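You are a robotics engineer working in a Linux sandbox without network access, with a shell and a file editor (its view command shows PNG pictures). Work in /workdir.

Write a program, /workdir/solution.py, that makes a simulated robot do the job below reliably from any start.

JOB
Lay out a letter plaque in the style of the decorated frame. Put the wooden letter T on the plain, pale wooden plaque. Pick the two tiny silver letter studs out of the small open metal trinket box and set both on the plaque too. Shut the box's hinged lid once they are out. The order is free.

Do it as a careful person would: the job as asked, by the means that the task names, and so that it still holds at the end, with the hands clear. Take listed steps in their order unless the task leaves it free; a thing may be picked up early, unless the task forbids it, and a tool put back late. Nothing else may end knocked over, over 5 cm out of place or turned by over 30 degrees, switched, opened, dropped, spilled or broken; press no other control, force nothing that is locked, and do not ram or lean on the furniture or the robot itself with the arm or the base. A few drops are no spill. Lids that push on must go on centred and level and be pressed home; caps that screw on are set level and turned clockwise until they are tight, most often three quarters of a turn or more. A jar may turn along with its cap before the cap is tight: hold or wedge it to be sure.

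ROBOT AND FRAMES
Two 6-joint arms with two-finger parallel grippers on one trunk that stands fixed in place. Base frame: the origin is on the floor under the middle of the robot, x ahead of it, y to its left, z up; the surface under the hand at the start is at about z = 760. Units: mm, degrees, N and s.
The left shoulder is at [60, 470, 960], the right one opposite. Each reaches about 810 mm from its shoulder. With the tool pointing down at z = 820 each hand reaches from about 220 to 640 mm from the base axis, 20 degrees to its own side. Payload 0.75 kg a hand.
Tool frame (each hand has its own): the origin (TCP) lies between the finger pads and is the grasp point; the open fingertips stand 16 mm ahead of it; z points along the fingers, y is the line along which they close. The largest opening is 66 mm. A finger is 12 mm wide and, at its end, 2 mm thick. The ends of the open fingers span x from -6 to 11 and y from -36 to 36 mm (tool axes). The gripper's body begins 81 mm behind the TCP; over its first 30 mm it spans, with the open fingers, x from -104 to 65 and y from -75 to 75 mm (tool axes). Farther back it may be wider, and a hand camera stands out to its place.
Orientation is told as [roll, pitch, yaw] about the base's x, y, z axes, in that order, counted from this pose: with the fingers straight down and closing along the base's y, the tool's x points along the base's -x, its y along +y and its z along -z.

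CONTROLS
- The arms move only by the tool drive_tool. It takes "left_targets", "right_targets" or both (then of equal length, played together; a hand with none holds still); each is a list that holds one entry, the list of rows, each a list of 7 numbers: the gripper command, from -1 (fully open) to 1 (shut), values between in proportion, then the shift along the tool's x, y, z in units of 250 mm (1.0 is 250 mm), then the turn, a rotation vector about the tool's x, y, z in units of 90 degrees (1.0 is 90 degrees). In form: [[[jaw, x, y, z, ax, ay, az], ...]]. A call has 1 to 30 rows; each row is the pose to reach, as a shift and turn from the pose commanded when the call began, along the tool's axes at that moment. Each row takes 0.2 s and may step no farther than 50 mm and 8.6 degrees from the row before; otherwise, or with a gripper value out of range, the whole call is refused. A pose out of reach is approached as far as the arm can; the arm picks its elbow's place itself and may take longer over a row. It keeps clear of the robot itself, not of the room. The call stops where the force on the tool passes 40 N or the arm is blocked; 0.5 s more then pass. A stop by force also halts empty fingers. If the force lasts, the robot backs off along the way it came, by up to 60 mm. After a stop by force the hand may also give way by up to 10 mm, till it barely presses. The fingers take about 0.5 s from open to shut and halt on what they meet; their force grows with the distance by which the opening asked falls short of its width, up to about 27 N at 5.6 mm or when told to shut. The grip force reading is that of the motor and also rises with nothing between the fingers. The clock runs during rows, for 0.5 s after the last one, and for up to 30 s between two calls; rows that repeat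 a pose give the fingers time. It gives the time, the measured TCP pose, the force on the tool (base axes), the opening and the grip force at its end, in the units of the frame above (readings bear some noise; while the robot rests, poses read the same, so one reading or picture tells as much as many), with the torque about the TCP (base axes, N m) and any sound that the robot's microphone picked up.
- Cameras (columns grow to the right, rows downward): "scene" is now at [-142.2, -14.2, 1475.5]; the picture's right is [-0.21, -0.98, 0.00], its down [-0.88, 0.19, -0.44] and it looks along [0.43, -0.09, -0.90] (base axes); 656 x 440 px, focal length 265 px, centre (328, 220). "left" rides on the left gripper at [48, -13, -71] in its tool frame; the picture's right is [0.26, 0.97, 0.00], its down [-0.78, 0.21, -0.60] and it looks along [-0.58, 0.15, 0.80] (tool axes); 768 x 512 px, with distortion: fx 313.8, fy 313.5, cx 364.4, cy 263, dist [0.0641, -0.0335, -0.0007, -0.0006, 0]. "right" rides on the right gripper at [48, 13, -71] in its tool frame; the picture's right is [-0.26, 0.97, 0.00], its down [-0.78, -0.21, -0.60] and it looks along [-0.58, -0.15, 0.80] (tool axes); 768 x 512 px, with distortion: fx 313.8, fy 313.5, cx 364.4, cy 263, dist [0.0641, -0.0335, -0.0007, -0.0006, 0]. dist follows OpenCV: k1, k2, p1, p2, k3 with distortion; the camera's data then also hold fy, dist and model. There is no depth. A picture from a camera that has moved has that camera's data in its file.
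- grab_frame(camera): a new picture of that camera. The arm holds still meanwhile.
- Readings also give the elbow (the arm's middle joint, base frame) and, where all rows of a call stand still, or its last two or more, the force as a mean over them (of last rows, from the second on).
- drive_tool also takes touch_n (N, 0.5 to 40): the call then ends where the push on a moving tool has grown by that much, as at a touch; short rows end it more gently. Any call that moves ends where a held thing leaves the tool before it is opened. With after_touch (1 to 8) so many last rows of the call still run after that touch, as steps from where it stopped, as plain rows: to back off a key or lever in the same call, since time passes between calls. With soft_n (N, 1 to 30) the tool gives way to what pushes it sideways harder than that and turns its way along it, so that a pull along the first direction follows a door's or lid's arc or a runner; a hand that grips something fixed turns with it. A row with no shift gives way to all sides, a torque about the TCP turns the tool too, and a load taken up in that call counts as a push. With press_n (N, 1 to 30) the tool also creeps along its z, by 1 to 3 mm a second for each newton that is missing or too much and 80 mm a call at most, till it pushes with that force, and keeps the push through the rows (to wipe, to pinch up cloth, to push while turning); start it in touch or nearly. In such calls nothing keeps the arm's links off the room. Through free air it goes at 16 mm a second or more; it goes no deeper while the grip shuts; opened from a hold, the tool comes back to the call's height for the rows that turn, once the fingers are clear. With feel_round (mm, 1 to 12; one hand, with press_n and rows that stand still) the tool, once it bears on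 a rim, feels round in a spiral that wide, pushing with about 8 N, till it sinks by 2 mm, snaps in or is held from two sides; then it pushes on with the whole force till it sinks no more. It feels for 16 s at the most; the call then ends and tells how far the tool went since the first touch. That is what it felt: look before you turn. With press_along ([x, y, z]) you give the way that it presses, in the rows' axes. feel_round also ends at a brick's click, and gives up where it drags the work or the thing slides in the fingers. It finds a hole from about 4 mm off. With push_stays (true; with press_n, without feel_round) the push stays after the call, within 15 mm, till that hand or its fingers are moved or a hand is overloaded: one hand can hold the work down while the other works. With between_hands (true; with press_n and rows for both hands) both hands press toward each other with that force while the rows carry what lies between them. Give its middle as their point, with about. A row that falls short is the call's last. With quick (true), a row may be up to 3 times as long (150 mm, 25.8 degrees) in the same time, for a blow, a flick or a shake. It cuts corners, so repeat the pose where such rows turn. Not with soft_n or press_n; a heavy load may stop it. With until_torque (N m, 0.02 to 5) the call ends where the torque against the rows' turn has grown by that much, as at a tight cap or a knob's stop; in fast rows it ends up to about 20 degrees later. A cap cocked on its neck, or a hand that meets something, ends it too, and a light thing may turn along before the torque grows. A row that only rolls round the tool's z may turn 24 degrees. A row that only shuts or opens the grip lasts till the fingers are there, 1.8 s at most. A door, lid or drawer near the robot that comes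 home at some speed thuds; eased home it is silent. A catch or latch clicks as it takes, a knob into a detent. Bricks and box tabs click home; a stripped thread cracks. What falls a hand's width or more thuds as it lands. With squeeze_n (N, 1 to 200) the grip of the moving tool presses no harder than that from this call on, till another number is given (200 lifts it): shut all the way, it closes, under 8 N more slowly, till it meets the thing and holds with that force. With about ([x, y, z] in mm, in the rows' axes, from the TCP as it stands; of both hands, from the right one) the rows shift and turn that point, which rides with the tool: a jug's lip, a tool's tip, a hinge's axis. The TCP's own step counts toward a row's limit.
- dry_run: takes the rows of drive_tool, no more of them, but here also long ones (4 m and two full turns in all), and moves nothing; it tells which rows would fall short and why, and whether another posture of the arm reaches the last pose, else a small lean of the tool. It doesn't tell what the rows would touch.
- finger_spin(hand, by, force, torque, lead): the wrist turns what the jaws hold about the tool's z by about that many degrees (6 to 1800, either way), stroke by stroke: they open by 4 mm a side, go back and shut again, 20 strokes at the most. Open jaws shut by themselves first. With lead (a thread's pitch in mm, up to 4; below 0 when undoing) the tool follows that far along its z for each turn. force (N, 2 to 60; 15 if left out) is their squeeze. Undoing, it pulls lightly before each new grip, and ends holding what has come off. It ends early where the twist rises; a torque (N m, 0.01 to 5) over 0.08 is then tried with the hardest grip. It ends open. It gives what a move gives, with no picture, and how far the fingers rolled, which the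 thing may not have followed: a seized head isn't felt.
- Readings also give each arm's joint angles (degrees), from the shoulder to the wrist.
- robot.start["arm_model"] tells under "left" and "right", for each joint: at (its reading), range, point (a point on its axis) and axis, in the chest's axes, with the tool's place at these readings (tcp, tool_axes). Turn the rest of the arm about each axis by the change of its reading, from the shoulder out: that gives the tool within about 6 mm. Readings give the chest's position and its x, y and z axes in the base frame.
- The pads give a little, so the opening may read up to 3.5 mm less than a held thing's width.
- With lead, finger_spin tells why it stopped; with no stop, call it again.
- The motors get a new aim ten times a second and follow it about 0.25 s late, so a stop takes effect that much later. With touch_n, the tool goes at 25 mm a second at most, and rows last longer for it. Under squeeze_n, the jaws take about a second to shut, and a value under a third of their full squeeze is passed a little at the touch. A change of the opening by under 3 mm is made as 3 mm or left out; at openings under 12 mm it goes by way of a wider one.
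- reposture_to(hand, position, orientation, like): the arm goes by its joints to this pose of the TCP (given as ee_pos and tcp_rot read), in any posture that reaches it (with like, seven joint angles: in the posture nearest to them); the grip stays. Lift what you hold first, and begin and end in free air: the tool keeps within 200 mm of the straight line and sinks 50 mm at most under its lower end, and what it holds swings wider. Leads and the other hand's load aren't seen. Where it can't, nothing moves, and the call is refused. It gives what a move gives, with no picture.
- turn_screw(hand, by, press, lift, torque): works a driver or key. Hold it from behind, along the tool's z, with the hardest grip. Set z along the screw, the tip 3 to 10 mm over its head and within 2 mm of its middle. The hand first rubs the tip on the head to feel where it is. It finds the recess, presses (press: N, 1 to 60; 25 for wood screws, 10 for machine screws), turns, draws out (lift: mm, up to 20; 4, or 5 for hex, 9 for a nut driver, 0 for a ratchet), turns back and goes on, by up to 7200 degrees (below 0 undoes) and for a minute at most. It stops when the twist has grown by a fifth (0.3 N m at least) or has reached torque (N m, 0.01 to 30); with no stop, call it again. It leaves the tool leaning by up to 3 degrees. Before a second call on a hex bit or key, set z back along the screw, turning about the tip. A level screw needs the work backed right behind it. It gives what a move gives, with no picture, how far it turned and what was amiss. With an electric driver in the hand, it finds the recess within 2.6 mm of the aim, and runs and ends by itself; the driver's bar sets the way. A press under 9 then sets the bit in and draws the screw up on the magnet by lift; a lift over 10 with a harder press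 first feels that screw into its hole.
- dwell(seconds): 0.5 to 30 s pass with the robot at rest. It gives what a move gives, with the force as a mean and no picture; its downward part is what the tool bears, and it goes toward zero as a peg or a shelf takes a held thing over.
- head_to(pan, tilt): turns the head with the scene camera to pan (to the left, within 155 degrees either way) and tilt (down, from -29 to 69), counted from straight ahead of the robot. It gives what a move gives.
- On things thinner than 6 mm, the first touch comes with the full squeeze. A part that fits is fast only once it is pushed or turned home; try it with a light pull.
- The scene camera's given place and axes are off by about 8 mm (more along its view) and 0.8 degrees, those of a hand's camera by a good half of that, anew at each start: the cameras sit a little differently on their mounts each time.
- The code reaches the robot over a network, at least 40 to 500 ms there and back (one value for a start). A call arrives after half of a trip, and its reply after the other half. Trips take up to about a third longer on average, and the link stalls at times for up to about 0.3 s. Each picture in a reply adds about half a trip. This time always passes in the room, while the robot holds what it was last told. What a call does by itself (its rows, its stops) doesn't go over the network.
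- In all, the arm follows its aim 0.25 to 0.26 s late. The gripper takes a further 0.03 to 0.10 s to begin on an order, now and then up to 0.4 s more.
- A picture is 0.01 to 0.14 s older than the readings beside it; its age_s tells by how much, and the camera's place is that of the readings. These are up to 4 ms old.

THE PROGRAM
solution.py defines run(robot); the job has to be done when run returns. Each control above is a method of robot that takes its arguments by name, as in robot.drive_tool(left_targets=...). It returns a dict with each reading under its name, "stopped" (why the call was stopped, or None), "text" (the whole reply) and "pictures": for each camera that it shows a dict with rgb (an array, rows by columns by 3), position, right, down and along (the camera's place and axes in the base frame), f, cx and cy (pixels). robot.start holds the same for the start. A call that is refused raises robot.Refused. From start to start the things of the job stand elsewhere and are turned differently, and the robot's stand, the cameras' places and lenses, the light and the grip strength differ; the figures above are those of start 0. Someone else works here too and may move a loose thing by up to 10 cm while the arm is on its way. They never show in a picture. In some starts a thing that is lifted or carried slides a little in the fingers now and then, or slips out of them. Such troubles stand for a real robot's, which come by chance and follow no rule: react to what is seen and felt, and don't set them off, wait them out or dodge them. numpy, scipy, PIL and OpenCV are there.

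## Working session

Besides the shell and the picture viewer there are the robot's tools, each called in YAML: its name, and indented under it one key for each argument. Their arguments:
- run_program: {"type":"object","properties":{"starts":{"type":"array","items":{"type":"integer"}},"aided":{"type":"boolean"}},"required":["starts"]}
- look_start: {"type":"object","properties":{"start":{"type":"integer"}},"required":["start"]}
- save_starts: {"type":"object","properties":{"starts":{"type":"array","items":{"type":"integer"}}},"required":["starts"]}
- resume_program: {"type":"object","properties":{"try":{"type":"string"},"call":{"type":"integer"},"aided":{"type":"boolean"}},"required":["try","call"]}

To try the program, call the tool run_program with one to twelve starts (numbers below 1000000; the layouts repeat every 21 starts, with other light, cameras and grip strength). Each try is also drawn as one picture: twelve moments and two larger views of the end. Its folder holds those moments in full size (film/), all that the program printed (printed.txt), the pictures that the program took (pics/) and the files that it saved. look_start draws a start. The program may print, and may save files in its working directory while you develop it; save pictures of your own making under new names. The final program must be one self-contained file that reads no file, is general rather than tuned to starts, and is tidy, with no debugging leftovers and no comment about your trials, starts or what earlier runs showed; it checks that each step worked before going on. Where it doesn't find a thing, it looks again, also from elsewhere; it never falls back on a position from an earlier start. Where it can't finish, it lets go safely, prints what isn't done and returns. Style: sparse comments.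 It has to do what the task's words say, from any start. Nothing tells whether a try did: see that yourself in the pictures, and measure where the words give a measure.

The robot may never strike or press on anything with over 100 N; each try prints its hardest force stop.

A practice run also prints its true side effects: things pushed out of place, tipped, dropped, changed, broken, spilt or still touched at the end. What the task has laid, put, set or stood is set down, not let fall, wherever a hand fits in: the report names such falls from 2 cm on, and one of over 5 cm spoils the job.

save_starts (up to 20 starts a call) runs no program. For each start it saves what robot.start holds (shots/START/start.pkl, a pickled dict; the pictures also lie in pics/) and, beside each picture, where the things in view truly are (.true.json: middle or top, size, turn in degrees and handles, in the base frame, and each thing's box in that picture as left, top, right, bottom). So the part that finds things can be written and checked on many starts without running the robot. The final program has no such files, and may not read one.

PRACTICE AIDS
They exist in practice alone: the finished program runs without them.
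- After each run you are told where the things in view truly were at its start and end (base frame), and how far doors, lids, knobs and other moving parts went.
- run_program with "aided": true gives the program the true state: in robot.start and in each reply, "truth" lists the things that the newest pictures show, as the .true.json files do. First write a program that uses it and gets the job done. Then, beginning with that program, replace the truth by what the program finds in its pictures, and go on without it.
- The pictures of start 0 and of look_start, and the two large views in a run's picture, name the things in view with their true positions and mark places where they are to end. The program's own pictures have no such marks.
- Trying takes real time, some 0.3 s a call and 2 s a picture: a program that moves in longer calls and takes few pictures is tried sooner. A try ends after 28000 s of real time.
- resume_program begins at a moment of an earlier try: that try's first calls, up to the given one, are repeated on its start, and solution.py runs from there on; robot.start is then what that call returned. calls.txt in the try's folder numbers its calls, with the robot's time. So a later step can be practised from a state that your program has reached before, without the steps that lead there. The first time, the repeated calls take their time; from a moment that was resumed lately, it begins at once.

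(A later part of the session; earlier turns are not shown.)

View /workdir/runs/002_start1/pics/000_scene.png

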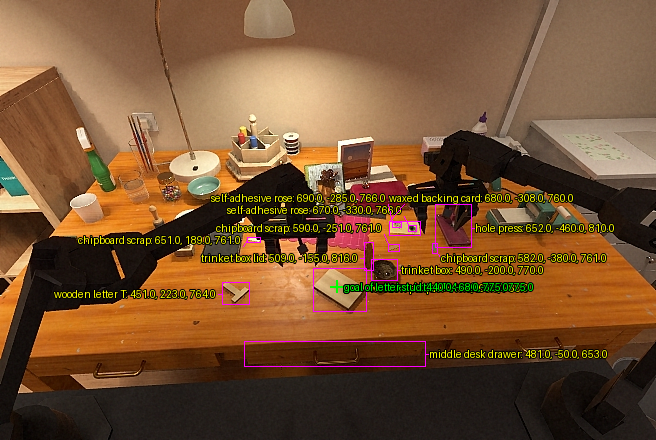

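View /workdir/runs/002_start1/pics/000_left.png

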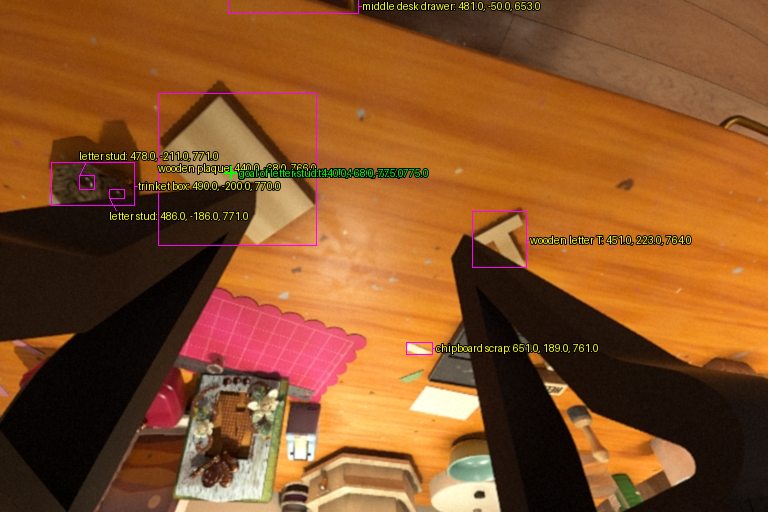

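```bash
cd /workdir; cat > tab.py <<'E'
import json,pickle,glob
for s in range(40):
    th={}
    studs=set()
    for c in ['scene','left','right']:
        for t in json.load(open(f'shots/{s}/pics/000_{c}.true.json'))['things']:
            if t['name']=='letter stud': studs.add((tuple(t['centre']),t['yaw'],tuple(t['size'])))
            else: th[t['name']]=t
    d=pickle.load(open(f'shots/{s}/start.pkl','rb'))
    f=lambda n:(th[n]['centre'],th[n]['yaw']) if n in th else None
    l=th.get('trinket box lid')
    print(s,'T',f('wooden letter T'),'P',f('wooden plaque'),'B',f('trinket box'),'lid',(l['pivot'],l['axis'],l['now']) if l else None)
    print('     studs',sorted(studs),'L',d['left_ee_pos'],'R',d['right_ee_pos'],d['head pan, tilt'], [th[n]['size'] for n in ['wooden letter T','wooden plaque','trinket box'] if n in th])
E
python3 tab.py
```

```text
0 T ([307.0, 171.0, 764.0], -89.0) P ([370.0, 35.0, 766.0], 41.0) B ([390.0, -100.0, 770.0], -90.0) lid ([404.0, -66.0, 781.0], [-0.92, 0.38, 0.0], 105.0)
     studs [((378.0, -111.0, 771.0), -90.0, (13.0, 13.0, 4.0)), ((386.0, -86.0, 771.0), -90.0, (13.0, 13.0, 4.0))] L [343.8, 83.7, 981.2] R [455.6, -301.4, 955.2] [-12.4, 64.1] [[50.0, 70.0, 8.0], [120.0, 85.0, 12.0], [76.0, 76.0, 20.0]]
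1 T ([451.0, 223.0, 764.0], 140.0) P ([440.0, -68.0, 766.0], -131.0) B ([490.0, -200.0, 770.0], -90.0) lid ([504.0, -166.0, 781.0], [-0.92, 0.38, 0.0], 105.0)
     studs [((478.0, -211.0, 771.0), -90.0, (13.0, 13.0, 4.0)), ((486.0, -186.0, 771.0), -90.0, (13.0, 13.0, 4.0))] L [352.5, 34.4, 993.8] R [399.7, -277.6, 1022.9] [-4.0, 41.2] [[50.0, 70.0, 8.0], [120.0, 85.0, 12.0], [76.0, 76.0, 20.0]]
2 T ([451.0, 180.0, 764.0], 6.0) P ([481.0, 24.0, 766.0], 55.0) B ([490.0, -200.0, 770.0], -90.0) lid ([504.0, -166.0, 781.0], [-0.92, 0.38, 0.0], 105.0)
     studs [((478.0, -211.0, 771.0), -90.0, (13.0, 13.0, 4.0)), ((486.0, -186.0, 771.0), -90.0, (13.0, 13.0, 4.0))] L [347.8, 66.2, 984.9] R [356.0, -273.4, 1021.1] [10.8, 54.2] [[50.0, 70.0, 8.0], [120.0, 85.0, 12.0], [76.0, 76.0, 20.0]]
3 T ([359.0, 224.0, 764.0], 130.0) P ([339.0, 87.0, 766.0], 53.0) B ([440.0, -50.0, 770.0], -90.0) lid ([454.0, -16.0, 781.0], [-0.92, 0.38, 0.0], 105.0)
     studs [((428.0, -61.0, 771.0), -90.0, (13.0, 13.0, 4.0)), ((436.0, -36.0, 771.0), -90.0, (13.0, 13.0, 4.0))] L [366.7, 201.2, 1044.5] R [328.6, -131.6, 995.4] [19.7, 63.1] [[50.0, 70.0, 8.0], [120.0, 85.0, 12.0], [76.0, 76.0, 20.0]]
4 T ([441.0, 177.0, 764.0], -155.0) P ([368.0, 41.0, 766.0], 6.0) B ([390.0, -100.0, 770.0], -90.0) lid ([404.0, -66.0, 781.0], [-0.92, 0.38, 0.0], 105.0)
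     studs [((378.0, -111.0, 771.0), -90.0, (13.0, 13.0, 4.0)), ((386.0, -86.0, 771.0), -90.0, (13.0, 13.0, 4.0))] L [324.4, 140.8, 999.8] R [376.5, -181.7, 961.2] [-14.8, 51.2] [[50.0, 70.0, 8.0], [120.0, 85.0, 12.0], [76.0, 76.0, 20.0]]
5 T ([397.0, 215.0, 764.0], -160.0) P ([337.0, 73.0, 766.0], -82.0) B ([390.0, -150.0, 770.0], -90.0) lid ([404.0, -116.0, 781.0], [-0.92, 0.38, 0.0], 105.0)
     studs [((378.0, -161.0, 771.0), -90.0, (13.0, 13.0, 4.0)), ((386.0, -136.0, 771.0), -90.0, (13.0, 13.0, 4.0))] L [349.0, 58.4, 979.2] R [387.6, -273.0, 983.5] [11.9, 50.3] [[50.0, 70.0, 8.0], [120.0, 85.0, 12.0], [76.0, 76.0, 20.0]]
6 T ([382.0, 195.0, 764.0], -145.0) P ([288.0, 37.0, 766.0], -16.0) B ([390.0, -100.0, 770.0], -90.0) lid ([404.0, -66.0, 781.0], [-0.92, 0.38, 0.0], 105.0)
     studs [((378.0, -111.0, 771.0), -90.0, (13.0, 13.0, 4.0)), ((386.0, -86.0, 771.0), -90.0, (13.0, 13.0, 4.0))] L [327.4, 135.3, 1037.3] R [365.8, -201.4, 1004.1] [-10.5, 50.3] [[50.0, 70.0, 8.0], [120.0, 85.0, 12.0], [76.0, 76.0, 20.0]]
7 T ([307.0, 165.0, 764.0], 141.0) P ([384.0, 27.0, 766.0], 109.0) B ([390.0, -100.0, 770.0], -90.0) lid ([404.0, -66.0, 781.0], [-0.92, 0.38, 0.0], 105.0)
     studs [((378.0, -111.0, 771.0), -90.0, (13.0, 13.0, 4.0)), ((386.0, -86.0, 771.0), -90.0, (13.0, 13.0, 4.0))] L [332.7, 121.9, 1019.8] R [358.9, -214.4, 959.0] [22.2, 59.4] [[50.0, 70.0, 8.0], [120.0, 85.0, 12.0], [76.0, 76.0, 20.0]]
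8 T ([476.0, 221.0, 764.0], -82.0) P ([444.0, 57.0, 766.0], -134.0) B ([490.0, -100.0, 770.0], -90.0) lid ([504.0, -66.0, 781.0], [-0.92, 0.38, 0.0], 105.0)
     studs [((478.0, -111.0, 771.0), -90.0, (13.0, 13.0, 4.0))] L [325.8, 139.4, 1041.2] R [372.6, -189.6, 1003.9] [6.2, 47.6] [[50.0, 70.0, 8.0], [120.0, 85.0, 12.0], [76.0, 76.0, 20.0]]
9 T ([325.0, 200.0, 764.0], 140.0) P ([435.0, 57.0, 766.0], 1.0) B ([440.0, -150.0, 770.0], -90.0) lid ([454.0, -116.0, 781.0], [-0.92, 0.38, 0.0], 105.0)
     studs [((428.0, -161.0, 771.0), -90.0, (13.0, 13.0, 4.0)), ((436.0, -136.0, 771.0), -90.0, (13.0, 13.0, 4.0))] L [346.3, 75.0, 998.8] R [416.5, -228.7, 998.1] [-12.7, 56.8] [[50.0, 70.0, 8.0], [120.0, 85.0, 12.0], [76.0, 76.0, 20.0]]
10 T ([369.0, 159.0, 764.0], -75.0) P ([326.0, 40.0, 766.0], 32.0) B ([390.0, -100.0, 770.0], -90.0) lid ([404.0, -66.0, 781.0], [-0.92, 0.38, 0.0], 105.0)
     studs [((378.0, -111.0, 771.0), -90.0, (13.0, 13.0, 4.0)), ((386.0, -86.0, 771.0), -90.0, (13.0, 13.0, 4.0))] L [383.3, 166.7, 964.6] R [320.2, -151.0, 1035.9] [-14.2, 55.1] [[50.0, 70.0, 8.0], [120.0, 85.0, 12.0], [76.0, 76.0, 20.0]]
11 T ([373.0, 117.0, 764.0], -113.0) P ([461.0, -33.0, 766.0], -3.0) B ([490.0, -200.0, 770.0], -90.0) lid ([504.0, -166.0, 781.0], [-0.92, 0.38, 0.0], 105.0)
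     studs [((478.0, -211.0, 771.0), -90.0, (13.0, 13.0, 4.0)), ((486.0, -186.0, 771.0), -90.0, (13.0, 13.0, 4.0))] L [349.6, 53.5, 1032.3] R [422.8, -306.5, 979.3] [-9.8, 56.5] [[50.0, 70.0, 8.0], [120.0, 85.0, 12.0], [76.0, 76.0, 20.0]]
12 T ([491.0, 198.0, 764.0], 162.0) P ([349.0, 147.0, 766.0], 99.0) B ([440.0, -100.0, 770.0], -90.0) lid ([454.0, -66.0, 781.0], [-0.92, 0.38, 0.0], 105.0)
     studs [((428.0, -111.0, 771.0), -90.0, (13.0, 13.0, 4.0)), ((436.0, -86.0, 771.0), -90.0, (13.0, 13.0, 4.0))] L [384.4, 164.4, 950.9] R [308.7, -174.6, 1057.0] [20.0, 43.7] [[50.0, 70.0, 8.0], [120.0, 85.0, 12.0], [76.0, 76.0, 20.0]]
13 T ([412.0, 191.0, 764.0], 36.0) P ([359.0, 27.0, 766.0], 58.0) B ([390.0, -100.0, 770.0], -90.0) lid ([404.0, -66.0, 781.0], [-0.92, 0.38, 0.0], 105.0)
     studs [((378.0, -111.0, 771.0), -90.0, (13.0, 13.0, 4.0)), ((386.0, -86.0, 771.0), -90.0, (13.0, 13.0, 4.0))] L [399.1, 124.0, 956.4] R [391.0, -246.3, 1047.3] [18.8, 47.8] [[50.0, 70.0, 8.0], [120.0, 85.0, 12.0], [76.0, 76.0, 20.0]]
14 T ([327.0, 164.0, 764.0], 68.0) P ([368.0, -52.0, 766.0], 0.0) B ([440.0, -150.0, 770.0], -90.0) lid ([454.0, -116.0, 781.0], [-0.92, 0.38, 0.0], 105.0)
     studs [((428.0, -161.0, 771.0), -90.0, (13.0, 13.0, 4.0)), ((436.0, -136.0, 771.0), -90.0, (13.0, 13.0, 4.0))] L [341.7, 93.8, 1020.3] R [358.7, -214.8, 987.5] [-11.9, 61.6] [[50.0, 70.0, 8.0], [120.0, 85.0, 12.0], [76.0, 76.0, 20.0]]
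15 T ([378.0, 199.0, 764.0], -63.0) P ([294.0, -77.0, 766.0], 116.0) B ([390.0, -200.0, 770.0], -90.0) lid ([404.0, -166.0, 781.0], [-0.92, 0.38, 0.0], 105.0)
     studs [((378.0, -211.0, 771.0), -90.0, (13.0, 13.0, 4.0)), ((386.0, -186.0, 771.0), -90.0, (13.0, 13.0, 4.0))] L [288.0, 35.2, 1043.6] R [443.4, -364.0, 1010.3] [14.4, 58.1] [[50.0, 70.0, 8.0], [120.0, 85.0, 12.0], [76.0, 76.0, 20.0]]
16 T ([449.0, 250.0, 764.0], -37.0) P ([406.0, 15.0, 766.0], 166.0) B ([440.0, -100.0, 770.0], -90.0) lid ([454.0, -66.0, 781.0], [-0.92, 0.38, 0.0], 105.0)
     studs [((428.0, -111.0, 771.0), -90.0, (13.0, 13.0, 4.0)), ((436.0, -86.0, 771.0), -90.0, (13.0, 13.0, 4.0))] L [401.2, 116.6, 959.9] R [387.7, -155.5, 952.6] [13.2, 55.3] [[50.0, 70.0, 8.0], [120.0, 85.0, 12.0], [76.0, 76.0, 20.0]]
17 T ([467.0, 201.0, 764.0], 20.0) P ([341.0, 10.0, 766.0], 1.0) B ([440.0, -150.0, 770.0], -90.0) lid ([454.0, -116.0, 781.0], [-0.92, 0.38, 0.0], 105.0)
     studs [((428.0, -161.0, 771.0), -90.0, (13.0, 13.0, 4.0)), ((436.0, -136.0, 771.0), -90.0, (13.0, 13.0, 4.0))] L [346.0, 75.6, 1023.5] R [437.2, -249.7, 980.1] [-10.1, 47.1] [[50.0, 70.0, 8.0], [120.0, 85.0, 12.0], [76.0, 76.0, 20.0]]
18 T ([427.0, 199.0, 764.0], -121.0) P ([394.0, 60.0, 766.0], -23.0) B ([440.0, -150.0, 770.0], -90.0) lid ([454.0, -116.0, 781.0], [-0.92, 0.38, 0.0], 105.0)
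     studs [((428.0, -161.0, 771.0), -90.0, (13.0, 13.0, 4.0)), ((436.0, -136.0, 771.0), -90.0, (13.0, 13.0, 4.0))] L [334.9, 114.8, 1050.8] R [346.9, -233.7, 1023.7] [-2.1, 47.0] [[50.0, 70.0, 8.0], [120.0, 85.0, 12.0], [76.0, 76.0, 20.0]]
19 T ([414.0, 204.0, 764.0], -133.0) P ([373.0, -26.0, 766.0], -37.0) B ([440.0, -150.0, 770.0], -90.0) lid ([454.0, -116.0, 781.0], [-0.92, 0.38, 0.0], 105.0)
     studs [((428.0, -161.0, 771.0), -90.0, (13.0, 13.0, 4.0)), ((436.0, -136.0, 771.0), -90.0, (13.0, 13.0, 4.0))] L [274.6, 95.3, 1055.6] R [414.0, -325.6, 960.9] [-8.7, 46.1] [[50.0, 70.0, 8.0], [120.0, 85.0, 12.0], [76.0, 76.0, 20.0]]
20 T ([355.0, 194.0, 764.0], 106.0) P ([347.0, -22.0, 766.0], 146.0) B ([390.0, -150.0, 770.0], -90.0) lid ([404.0, -116.0, 781.0], [-0.92, 0.38, 0.0], 105.0)
     studs [((378.0, -161.0, 771.0), -90.0, (13.0, 13.0, 4.0)), ((386.0, -136.0, 771.0), -90.0, (13.0, 13.0, 4.0))] L [348.7, 60.8, 985.1] R [394.4, -319.9, 975.3] [-9.3, 45.3] [[50.0, 70.0, 8.0], [120.0, 85.0, 12.0], [76.0, 76.0, 20.0]]
21 T ([307.0, 171.0, 764.0], -89.0) P ([370.0, 35.0, 766.0], 41.0) B ([390.0, -100.0, 770.0], -90.0) lid ([404.0, -66.0, 781.0], [-0.92, 0.38, 0.0], 105.0)
     studs [((378.0, -111.0, 771.0), -90.0, (13.0, 13.0, 4.0)), ((386.0, -86.0, 771.0), -90.0, (13.0, 13.0, 4.0))] L [385.2, 162.0, 978.8] R [356.7, -217.8, 1003.5] [2.6, 64.6] [[50.0, 70.0, 8.0], [120.0, 85.0, 12.0], [76.0, 76.0, 20.0]]
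22 T ([451.0, 223.0, 764.0], 140.0) P ([440.0, -68.0, 766.0], -131.0) B ([490.0, -200.0, 770.0], -90.0) lid ([504.0, -166.0, 781.0], [-0.92, 0.38, 0.0], 105.0)
     studs [((478.0, -211.0, 771.0), -90.0, (13.0, 13.0, 4.0)), ((486.0, -186.0, 771.0), -90.0, (13.0, 13.0, 4.0))] L [288.9, 28.7, 1039.9] R [419.1, -267.0, 1023.9] [-0.7, 46.4] [[50.0, 70.0, 8.0], [120.0, 85.0, 12.0], [76.0, 76.0, 20.0]]
23 T ([451.0, 180.0, 764.0], 6.0) P ([481.0, 24.0, 766.0], 55.0) B ([490.0, -200.0, 770.0], -90.0) lid ([504.0, -166.0, 781.0], [-0.92, 0.38, 0.0], 105.0)
     studs [((478.0, -211.0, 771.0), -90.0, (13.0, 13.0, 4.0)), ((486.0, -186.0, 771.0), -90.0, (13.0, 13.0, 4.0))] L [415.5, 46.9, 953.0] R [347.8, -232.0, 999.9] [-4.4, 40.9] [[50.0, 70.0, 8.0], [120.0, 85.0, 12.0], [76.0, 76.0, 20.0]]
24 T ([359.0, 224.0, 764.0], 130.0) P ([339.0, 87.0, 766.0], 53.0) B ([440.0, -50.0, 770.0], -90.0) lid ([454.0, -16.0, 781.0], [-0.92, 0.38, 0.0], 105.0)
     studs [((428.0, -61.0, 771.0), -90.0, (13.0, 13.0, 4.0)), ((436.0, -36.0, 771.0), -90.0, (13.0, 13.0, 4.0))] L [382.8, 222.2, 982.4] R [337.7, -106.2, 1005.7] [17.4, 45.8] [[50.0, 70.0, 8.0], [120.0, 85.0, 12.0], [76.0, 76.0, 20.0]]
25 T ([441.0, 177.0, 764.0], -155.0) P ([368.0, 41.0, 766.0], 6.0) B ([390.0, -100.0, 770.0], -90.0) lid ([404.0, -66.0, 781.0], [-0.92, 0.38, 0.0], 105.0)
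     studs [((378.0, -111.0, 771.0), -90.0, (13.0, 13.0, 4.0)), ((386.0, -86.0, 771.0), -90.0, (13.0, 13.0, 4.0))] L [329.8, 127.8, 1044.5] R [327.2, -135.4, 1008.9] [5.9, 63.0] [[50.0, 70.0, 8.0], [120.0, 85.0, 12.0], [76.0, 76.0, 20.0]]
26 T ([397.0, 215.0, 764.0], -160.0) P ([337.0, 73.0, 766.0], -82.0) B ([390.0, -150.0, 770.0], -90.0) lid ([404.0, -116.0, 781.0], [-0.92, 0.38, 0.0], 105.0)
     studs [((378.0, -161.0, 771.0), -90.0, (13.0, 13.0, 4.0)), ((386.0, -136.0, 771.0), -90.0, (13.0, 13.0, 4.0))] L [338.7, 104.9, 988.7] R [476.4, -352.9, 966.4] [-6.2, 56.4] [[50.0, 70.0, 8.0], [120.0, 85.0, 12.0], [76.0, 76.0, 20.0]]
27 T ([382.0, 195.0, 764.0], -145.0) P ([288.0, 37.0, 766.0], -16.0) B ([390.0, -100.0, 770.0], -90.0) lid ([404.0, -66.0, 781.0], [-0.92, 0.38, 0.0], 105.0)
     studs [((378.0, -111.0, 771.0), -90.0, (13.0, 13.0, 4.0)), ((386.0, -86.0, 771.0), -90.0, (13.0, 13.0, 4.0))] L [277.6, 84.9, 1050.5] R [369.9, -195.0, 1030.8] [-5.7, 56.6] [[50.0, 70.0, 8.0], [120.0, 85.0, 12.0], [76.0, 76.0, 20.0]]
28 T ([307.0, 165.0, 764.0], 141.0) P ([384.0, 27.0, 766.0], 109.0) B ([390.0, -100.0, 770.0], -90.0) lid ([404.0, -66.0, 781.0], [-0.92, 0.38, 0.0], 105.0)
     studs [((378.0, -111.0, 771.0), -90.0, (13.0, 13.0, 4.0)), ((386.0, -86.0, 771.0), -90.0, (13.0, 13.0, 4.0))] L [339.4, 99.8, 979.2] R [447.7, -226.5, 952.7] [4.0, 61.1] [[50.0, 70.0, 8.0], [120.0, 85.0, 12.0], [76.0, 76.0, 20.0]]
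29 T ([476.0, 221.0, 764.0], -82.0) P ([444.0, 57.0, 766.0], -134.0) B ([490.0, -100.0, 770.0], -90.0) lid ([504.0, -66.0, 781.0], [-0.92, 0.38, 0.0], 105.0)
     studs [((478.0, -111.0, 771.0), -90.0, (13.0, 13.0, 4.0)), ((486.0, -86.0, 771.0), -90.0, (13.0, 13.0, 4.0))] L [400.6, 118.6, 964.6] R [331.5, -124.2, 985.1] [23.4, 42.3] [[50.0, 70.0, 8.0], [120.0, 85.0, 12.0], [76.0, 76.0, 20.0]]
30 T ([325.0, 200.0, 764.0], 140.0) P ([435.0, 57.0, 766.0], 2.0) B ([440.0, -150.0, 770.0], -90.0) lid ([454.0, -116.0, 781.0], [-0.92, 0.38, 0.0], 105.0)
     studs [((428.0, -161.0, 771.0), -90.0, (13.0, 13.0, 4.0)), ((436.0, -136.0, 771.0), -90.0, (13.0, 13.0, 4.0))] L [342.8, 89.3, 979.0] R [375.3, -183.8, 970.0] [8.8, 60.6] [[50.0, 70.0, 8.0], [120.0, 85.0, 12.0], [76.0, 76.0, 20.0]]
31 T ([369.0, 159.0, 764.0], -75.0) P ([326.0, 40.0, 766.0], 32.0) B ([390.0, -100.0, 770.0], -90.0) lid ([404.0, -66.0, 781.0], [-0.92, 0.38, 0.0], 105.0)
     studs [((378.0, -111.0, 771.0), -90.0, (13.0, 13.0, 4.0)), ((386.0, -86.0, 771.0), -90.0, (13.0, 13.0, 4.0))] L [332.3, 123.5, 1037.1] R [365.5, -202.8, 1037.1] [13.4, 44.8] [[50.0, 70.0, 8.0], [120.0, 85.0, 12.0], [76.0, 76.0, 20.0]]
32 T ([373.0, 117.0, 764.0], -113.0) P ([461.0, -33.0, 766.0], -3.0) B ([490.0, -200.0, 770.0], -90.0) lid ([504.0, -166.0, 781.0], [-0.92, 0.38, 0.0], 105.0)
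     studs [((478.0, -211.0, 771.0), -90.0, (13.0, 13.0, 4.0)), ((486.0, -186.0, 771.0), -90.0, (13.0, 13.0, 4.0))] L [353.0, 24.1, 991.2] R [329.8, -257.3, 1045.5] [-3.0, 49.6] [[50.0, 70.0, 8.0], [120.0, 85.0, 12.0], [76.0, 76.0, 20.0]]
33 T ([491.0, 198.0, 764.0], 162.0) P ([349.0, 147.0, 766.0], 99.0) B ([440.0, -100.0, 770.0], -90.0) lid ([454.0, -66.0, 781.0], [-0.92, 0.38, 0.0], 105.0)
     studs [((428.0, -111.0, 771.0), -90.0, (13.0, 13.0, 4.0)), ((436.0, -86.0, 771.0), -90.0, (13.0, 13.0, 4.0))] L [391.7, 147.4, 960.3] R [368.5, -197.5, 968.3] [-1.4, 56.8] [[50.0, 70.0, 8.0], [120.0, 85.0, 12.0], [76.0, 76.0, 20.0]]
34 T ([412.0, 191.0, 764.0], 36.0) P ([359.0, 27.0, 766.0], 58.0) B ([390.0, -100.0, 770.0], -90.0) lid ([404.0, -66.0, 781.0], [-0.92, 0.38, 0.0], 105.0)
     studs [((378.0, -111.0, 771.0), -90.0, (13.0, 13.0, 4.0)), ((386.0, -86.0, 771.0), -90.0, (13.0, 13.0, 4.0))] L [328.1, 133.9, 1053.5] R [365.8, -202.4, 1038.1] [-3.2, 63.2] [[50.0, 70.0, 8.0], [120.0, 85.0, 12.0], [76.0, 76.0, 20.0]]
35 T ([327.0, 164.0, 764.0], 68.0) P ([368.0, -52.0, 766.0], 0.0) B ([440.0, -150.0, 770.0], -90.0) lid ([454.0, -116.0, 781.0], [-0.92, 0.38, 0.0], 105.0)
     studs [((428.0, -161.0, 771.0), -90.0, (13.0, 13.0, 4.0)), ((436.0, -136.0, 771.0), -90.0, (13.0, 13.0, 4.0))] L [340.3, 98.8, 1033.9] R [449.4, -304.6, 1023.9] [14.2, 54.1] [[50.0, 70.0, 8.0], [120.0, 85.0, 12.0], [76.0, 76.0, 20.0]]
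36 T ([378.0, 199.0, 764.0], -63.0) P ([294.0, -77.0, 766.0], 116.0) B ([390.0, -200.0, 770.0], -90.0) lid ([404.0, -166.0, 781.0], [-0.92, 0.38, 0.0], 105.0)
     studs [((378.0, -211.0, 771.0), -90.0, (13.0, 13.0, 4.0)), ((386.0, -186.0, 771.0), -90.0, (13.0, 13.0, 4.0))] L [348.3, 64.0, 981.0] R [381.7, -281.3, 1060.5] [-15.0, 52.2] [[50.0, 70.0, 8.0], [120.0, 85.0, 12.0], [76.0, 76.0, 20.0]]
37 T ([449.0, 250.0, 764.0], -37.0) P ([406.0, 15.0, 766.0], 166.0) B ([440.0, -100.0, 770.0], -90.0) lid ([454.0, -66.0, 781.0], [-0.92, 0.38, 0.0], 105.0)
     studs [((428.0, -111.0, 771.0), -90.0, (13.0, 13.0, 4.0)), ((436.0, -86.0, 771.0), -90.0, (13.0, 13.0, 4.0))] L [338.7, 101.8, 984.7] R [386.4, -216.2, 1019.9] [0.0, 43.8] [[50.0, 70.0, 8.0], [120.0, 85.0, 12.0], [76.0, 76.0, 20.0]]
38 T ([467.0, 201.0, 764.0], 20.0) P ([341.0, 10.0, 766.0], 1.0) B ([440.0, -150.0, 770.0], -90.0) lid ([454.0, -116.0, 781.0], [-0.92, 0.38, 0.0], 105.0)
     studs [((428.0, -161.0, 771.0), -90.0, (13.0, 13.0, 4.0)), ((436.0, -136.0, 771.0), -90.0, (13.0, 13.0, 4.0))] L [345.0, 78.5, 976.4] R [342.6, -239.2, 986.5] [-13.6, 50.2] [[50.0, 70.0, 8.0], [120.0, 85.0, 12.0], [76.0, 76.0, 20.0]]
39 T ([427.0, 199.0, 764.0], -121.0) P ([394.0, 60.0, 766.0], -23.0) B ([440.0, -150.0, 770.0], -90.0) lid ([454.0, -116.0, 781.0], [-0.92, 0.38, 0.0], 105.0)
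     studs [((428.0, -161.0, 771.0), -90.0, (13.0, 13.0, 4.0)), ((436.0, -136.0, 771.0), -90.0, (13.0, 13.0, 4.0))] L [339.4, 99.1, 984.5] R [354.6, -221.7, 980.4] [19.6, 56.5] [[50.0, 70.0, 8.0], [120.0, 85.0, 12.0], [76.0, 76.0, 20.0]]
```

```bash
cd /workdir; mkdir -p v; cat > crop.py <<'E'
import json,cv2,numpy as np
tiles=[]
for s in range(40):
  for c in ['left','right']:
    im=cv2.imread(f'shots/{s}/pics/000_{c}.png')
    for t in json.load(open(f'shots/{s}/pics/000_{c}.true.json'))['things']:
        if t['name']=='trinket box' and 'box' in t:
            l,tp,r,b=t['box']
            cx,cy=(l+r)//2,(tp+b)//2
            if r-l<70 or b-tp<70: continue
            p=cv2.copyMakeBorder(im,200,200,200,200,0)[cy+200-80:cy+200+80,cx+200-80:cx+200+80]
            p=cv2.resize(p,(400,400),interpolation=cv2.INTER_CUBIC)
            p=(255*(p/255.)**0.7).astype(np.uint8)
            cv2.putText(p,f'{s}{c}',(5,20),0,0.7,(0,255,0),2)
            tiles.append(p)
print(len(tiles))
tiles=tiles[:12]
while len(tiles)%4: tiles.append(tiles[0]*0)
cv2.imwrite('v/box.png',np.vstack([np.hstack(tiles[i:i+4]) for i in range(0,len(tiles),4)]))
E
python3 crop.py
```

```text
61
```

View /workdir/v/box.png

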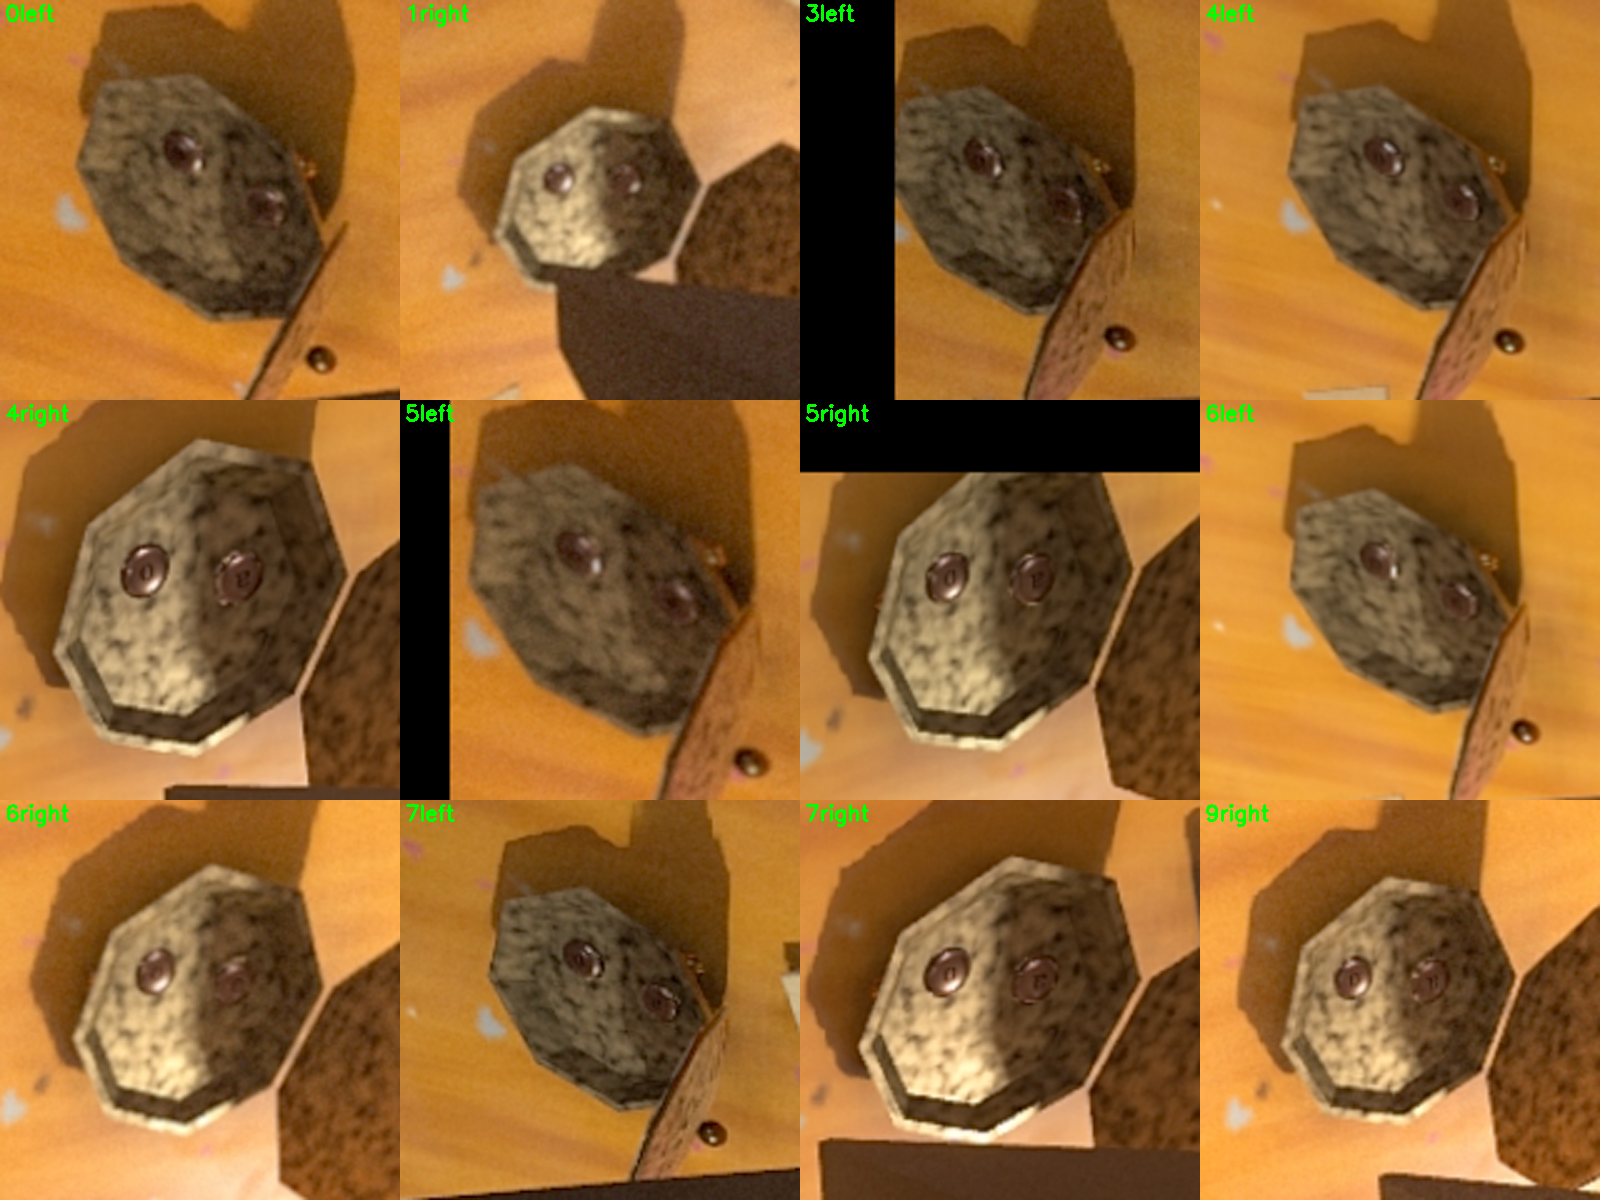

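```bash
cd /workdir; python3 -c "
import cv2,numpy as np
t=[cv2.resize(cv2.imread(f'shots/{s}/pics/000_scene.png')[20:360,80:580],None,fx=1.6,fy=1.6,interpolation=cv2.INTER_CUBIC) for s in [8,12,15,19]]
cv2.imwrite('v/a.png',np.vstack([np.hstack(t[:2]),np.hstack(t[2:])]))
t=[cv2.imread(f'shots/{s}/pics/000_{c}.png') for s,c in [(12,'left'),(16,'right'),(28,'left'),(29,'right')]]
cv2.imwrite('v/b.png',np.vstack([np.hstack(t[:2]),np.hstack(t[2:])]))
import pickle
for s in range(0,40,4):
    d=pickle.load(open(f'shots/{s}/start.pkl','rb'))
    print(s,[(c,p['f'],p['cx'],p['cy'],p.get('dist'),p['rgb'].shape) for c,p in d['pictures'].items() if c!='right'],d['pictures']['scene']['position'])
"
```

```text
0 [('scene', 265.2, 328.0, 220.0, None, (440, 656, 3)), ('left', 313.8, 364.4, 263.0, array([ 0.0641, -0.0335, -0.0007, -0.0006,  0.    ]), (512, 768, 3))] [-142.2  -14.2 1475.5]
4 [('scene', 309.2, 328.0, 220.0, None, (440, 656, 3)), ('left', 313.8, 364.4, 263.0, array([ 0.0641, -0.0335, -0.0007, -0.0006,  0.    ]), (512, 768, 3))] [-127.2  -21.1 1492.4]
8 [('scene', 315.1, 328.0, 220.0, None, (440, 656, 3)), ('left', 313.8, 364.4, 263.0, array([ 0.0641, -0.0335, -0.0007, -0.0006,  0.    ]), (512, 768, 3))] [-121.3    9.3 1497.6]
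12 [('scene', 330.9, 328.0, 220.0, None, (440, 656, 3)), ('left', 313.8, 364.4, 263.0, array([ 0.0641, -0.0335, -0.0007, -0.0006,  0.    ]), (512, 768, 3))] [-122.6   30.8 1503.6]
16 [('scene', 263.1, 328.0, 220.0, None, (440, 656, 3)), ('left', 313.8, 364.4, 263.0, array([ 0.0641, -0.0335, -0.0007, -0.0006,  0.    ]), (512, 768, 3))] [-131.3   17.8 1486.7]
20 [('scene', 294.0, 328.0, 220.0, None, (440, 656, 3)), ('left', 313.8, 364.4, 263.0, array([ 0.0641, -0.0335, -0.0007, -0.0006,  0.    ]), (512, 768, 3))] [-119.7  -14.3 1501.2]
24 [('scene', 321.8, 328.0, 220.0, None, (440, 656, 3)), ('left', 313.8, 364.4, 263.0, array([ 0.0641, -0.0335, -0.0007, -0.0006,  0.    ]), (512, 768, 3))] [-123.1   26.3 1500.4]
28 [('scene', 319.8, 328.0, 220.0, None, (440, 656, 3)), ('left', 313.8, 364.4, 263.0, array([ 0.0641, -0.0335, -0.0007, -0.0006,  0.    ]), (512, 768, 3))] [-136.8    4.9 1479.1]
32 [('scene', 308.0, 328.0, 220.0, None, (440, 656, 3)), ('left', 313.8, 364.4, 263.0, array([ 0.0641, -0.0335, -0.0007, -0.0006,  0.    ]), (512, 768, 3))] [-123.    -4.4 1494.7]
36 [('scene', 296.0, 328.0, 220.0, None, (440, 656, 3)), ('left', 313.8, 364.4, 263.0, array([ 0.0641, -0.0335, -0.0007, -0.0006,  0.    ]), (512, 768, 3))] [-128.5  -21.  1490.9]
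```

View /workdir/v/a.png

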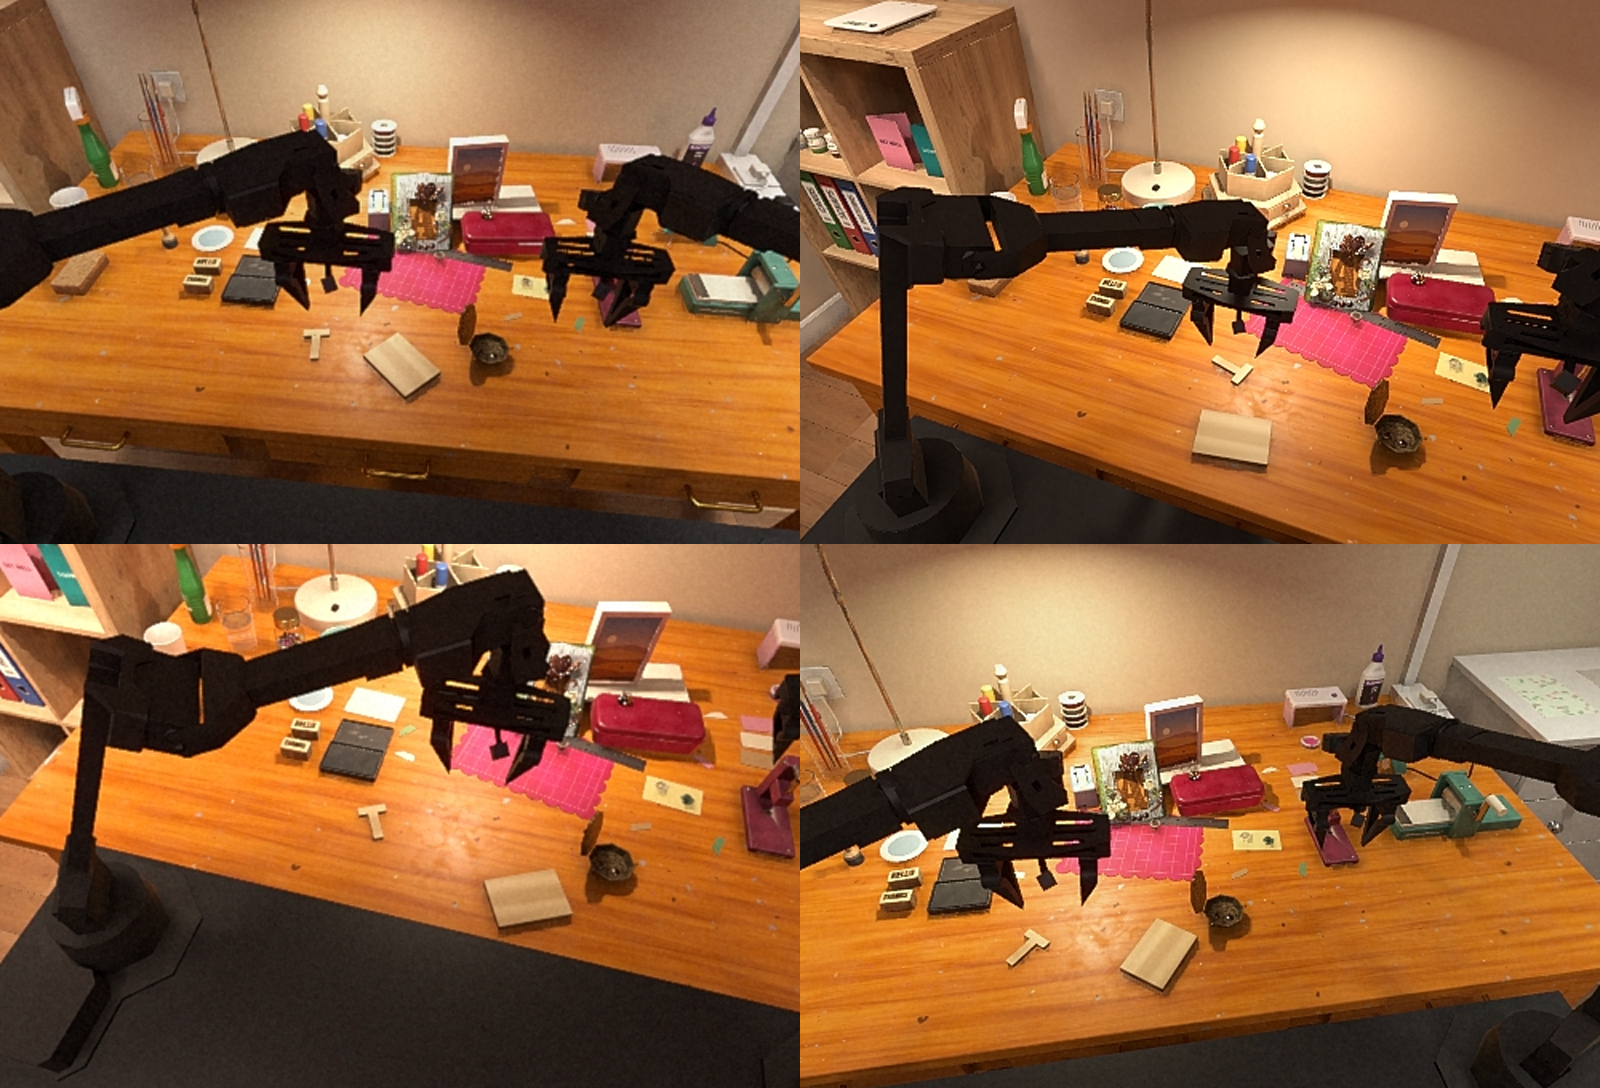

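View /workdir/v/b.png

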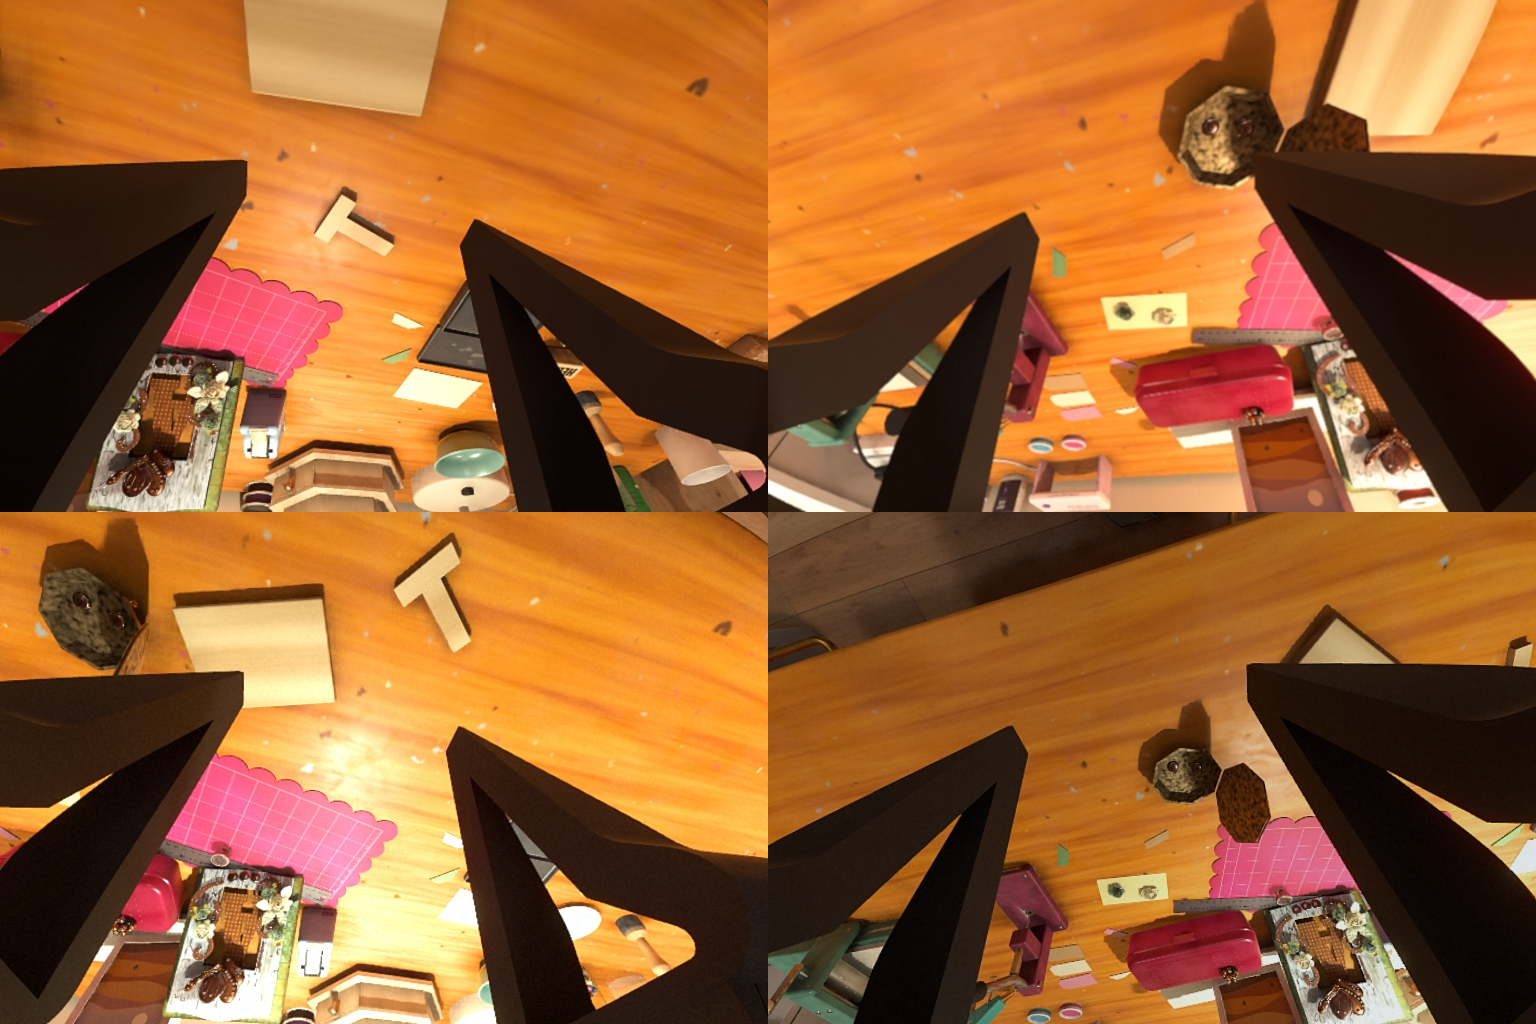

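```bash
cd /workdir; mkdir -p dev; cat > dev/base.py <<'E'
import numpy as np, cv2, pickle
from scipy.spatial.transform import Rotation as Rot
DOWN=np.diag([-1.,1,-1])
def rpy(r): return Rot.from_euler('xyz',r,degrees=True).as_matrix()@DOWN
LOG=[]
class Arm:
    def __init__(s,robot,side):
        s.robot,s.side=robot,side; s.jaw=-1.; s.r=robot.start
        s.cp,s.cR=s.p,s.R
    @property
    def p(s): return np.array(s.r[s.side+'_ee_pos'])
    @property
    def R(s): return rpy(s.r[s.side+'_tcp_rot'])
    def step(s,dp,dR=np.eye(3),jaw=None,v=35,hold=1,tag='',**kw):
        if jaw is not None: s.jaw=jaw
        d=s.cR.T@np.array(dp,float); w=Rot.from_matrix(s.cR.T@dR@s.cR).as_rotvec(degrees=True)
        n=int(max(1,np.ceil(np.linalg.norm(d)/v),np.ceil(np.linalg.norm(w)/8)))
        rows=[[s.jaw,*(d*i/n/250),*(w*i/n/90)] for i in range(1,n+1)]
        rows+=[rows[-1]]*hold
        s.r=s.robot.drive_tool(**{s.side+'_targets':[[[float(x) for x in r] for r in rows]]},**kw)
        s.cp=s.cp+dp; s.cR=dR@s.cR
        k=s.side
        print(tag,k,'cmd',s.cp.round(1),'err',(s.p-s.cp).round(1),Rot.from_matrix(s.R@s.cR.T).as_rotvec(degrees=True).round(1),'F',s.r[k+'_wrist_force'],'w',s.r[k+'_grip_width'],s.r[k+'_gripper_force'],s.r['stopped'],'t',s.r['clock'])
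        return s.r
    def go(s,p,R,**kw): return s.step(np.array(p,float)-s.cp,R@s.cR.T,**kw)
    def snap(s,tag='',cam=None):
        r=s.robot.grab_frame(camera=cam or s.side)
        LOG.append(dict(tag=tag,side=s.side,r=r,arm=s.r)); return r
def save(robot):
    pickle.dump(dict(start=robot.start,log=LOG),open('log.pkl','wb'))
def truth(robot,name):
    return [t for t in robot.start['truth'] if t['name']==name]
E
cat > dev/e1.py <<'E'
def run(robot):
    print(type(robot.start['truth']), str(robot.start['truth'])[:300])
    L,R=Arm(robot,'left'),Arm(robot,'right')
    P=np.array(truth(robot,'wooden plaque')[0]['centre']); B=np.array(truth(robot,'trinket box')[0]['centre'])
    r=R.go([330,-380,1020],rpy([0,0,0]))
    print(r['text']); print(r.keys(), r['pictures'].keys())
    for dz,o in [(200,[0,0,0]),(130,[0,0,0]),(130,[0,0,-50]),(130,[0,0,-100]),(130,[0,0,50]),(130,[0,20,0]),(130,[0,-15,0]),(130,[15,0,0]),(130,[-15,0,0]),(80,[0,0,0]),(50,[0,0,0])]:
        L.go(P+[0,0,dz],rpy(o)); r=L.snap('plaque')
    print(r['text']); print(r.keys())
    for j in [-.5,0,.4,.7,1,-1]:
        L.step([0,0,0],jaw=j,hold=2); L.snap('jaw')
    for d in [[2,0,0]]*3+[[-2,0,0]]*4+[[0,2,0]]*3+[[0,-2,0]]*4+[[0,0,2]]*3+[[0,0,-2]]*4:
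        L.step(d)
    L.go([330,330,1020],rpy([0,0,0]))
    for dz,o in [(200,[0,0,0]),(130,[0,0,0]),(130,[0,0,50]),(130,[0,0,100]),(130,[0,0,-50]),(130,[0,0,-100])]:
        R.go(B+[0,0,dz],rpy(o)); R.snap('box')
    for j in [-.5,0,.4,.7,1,-1]:
        R.step([0,0,0],jaw=j,hold=2); R.snap('jaw')
    R.snap('scene','scene')
    save(robot)
E
cat dev/base.py dev/e1.py > solution.py
```

```text
(no output)
```

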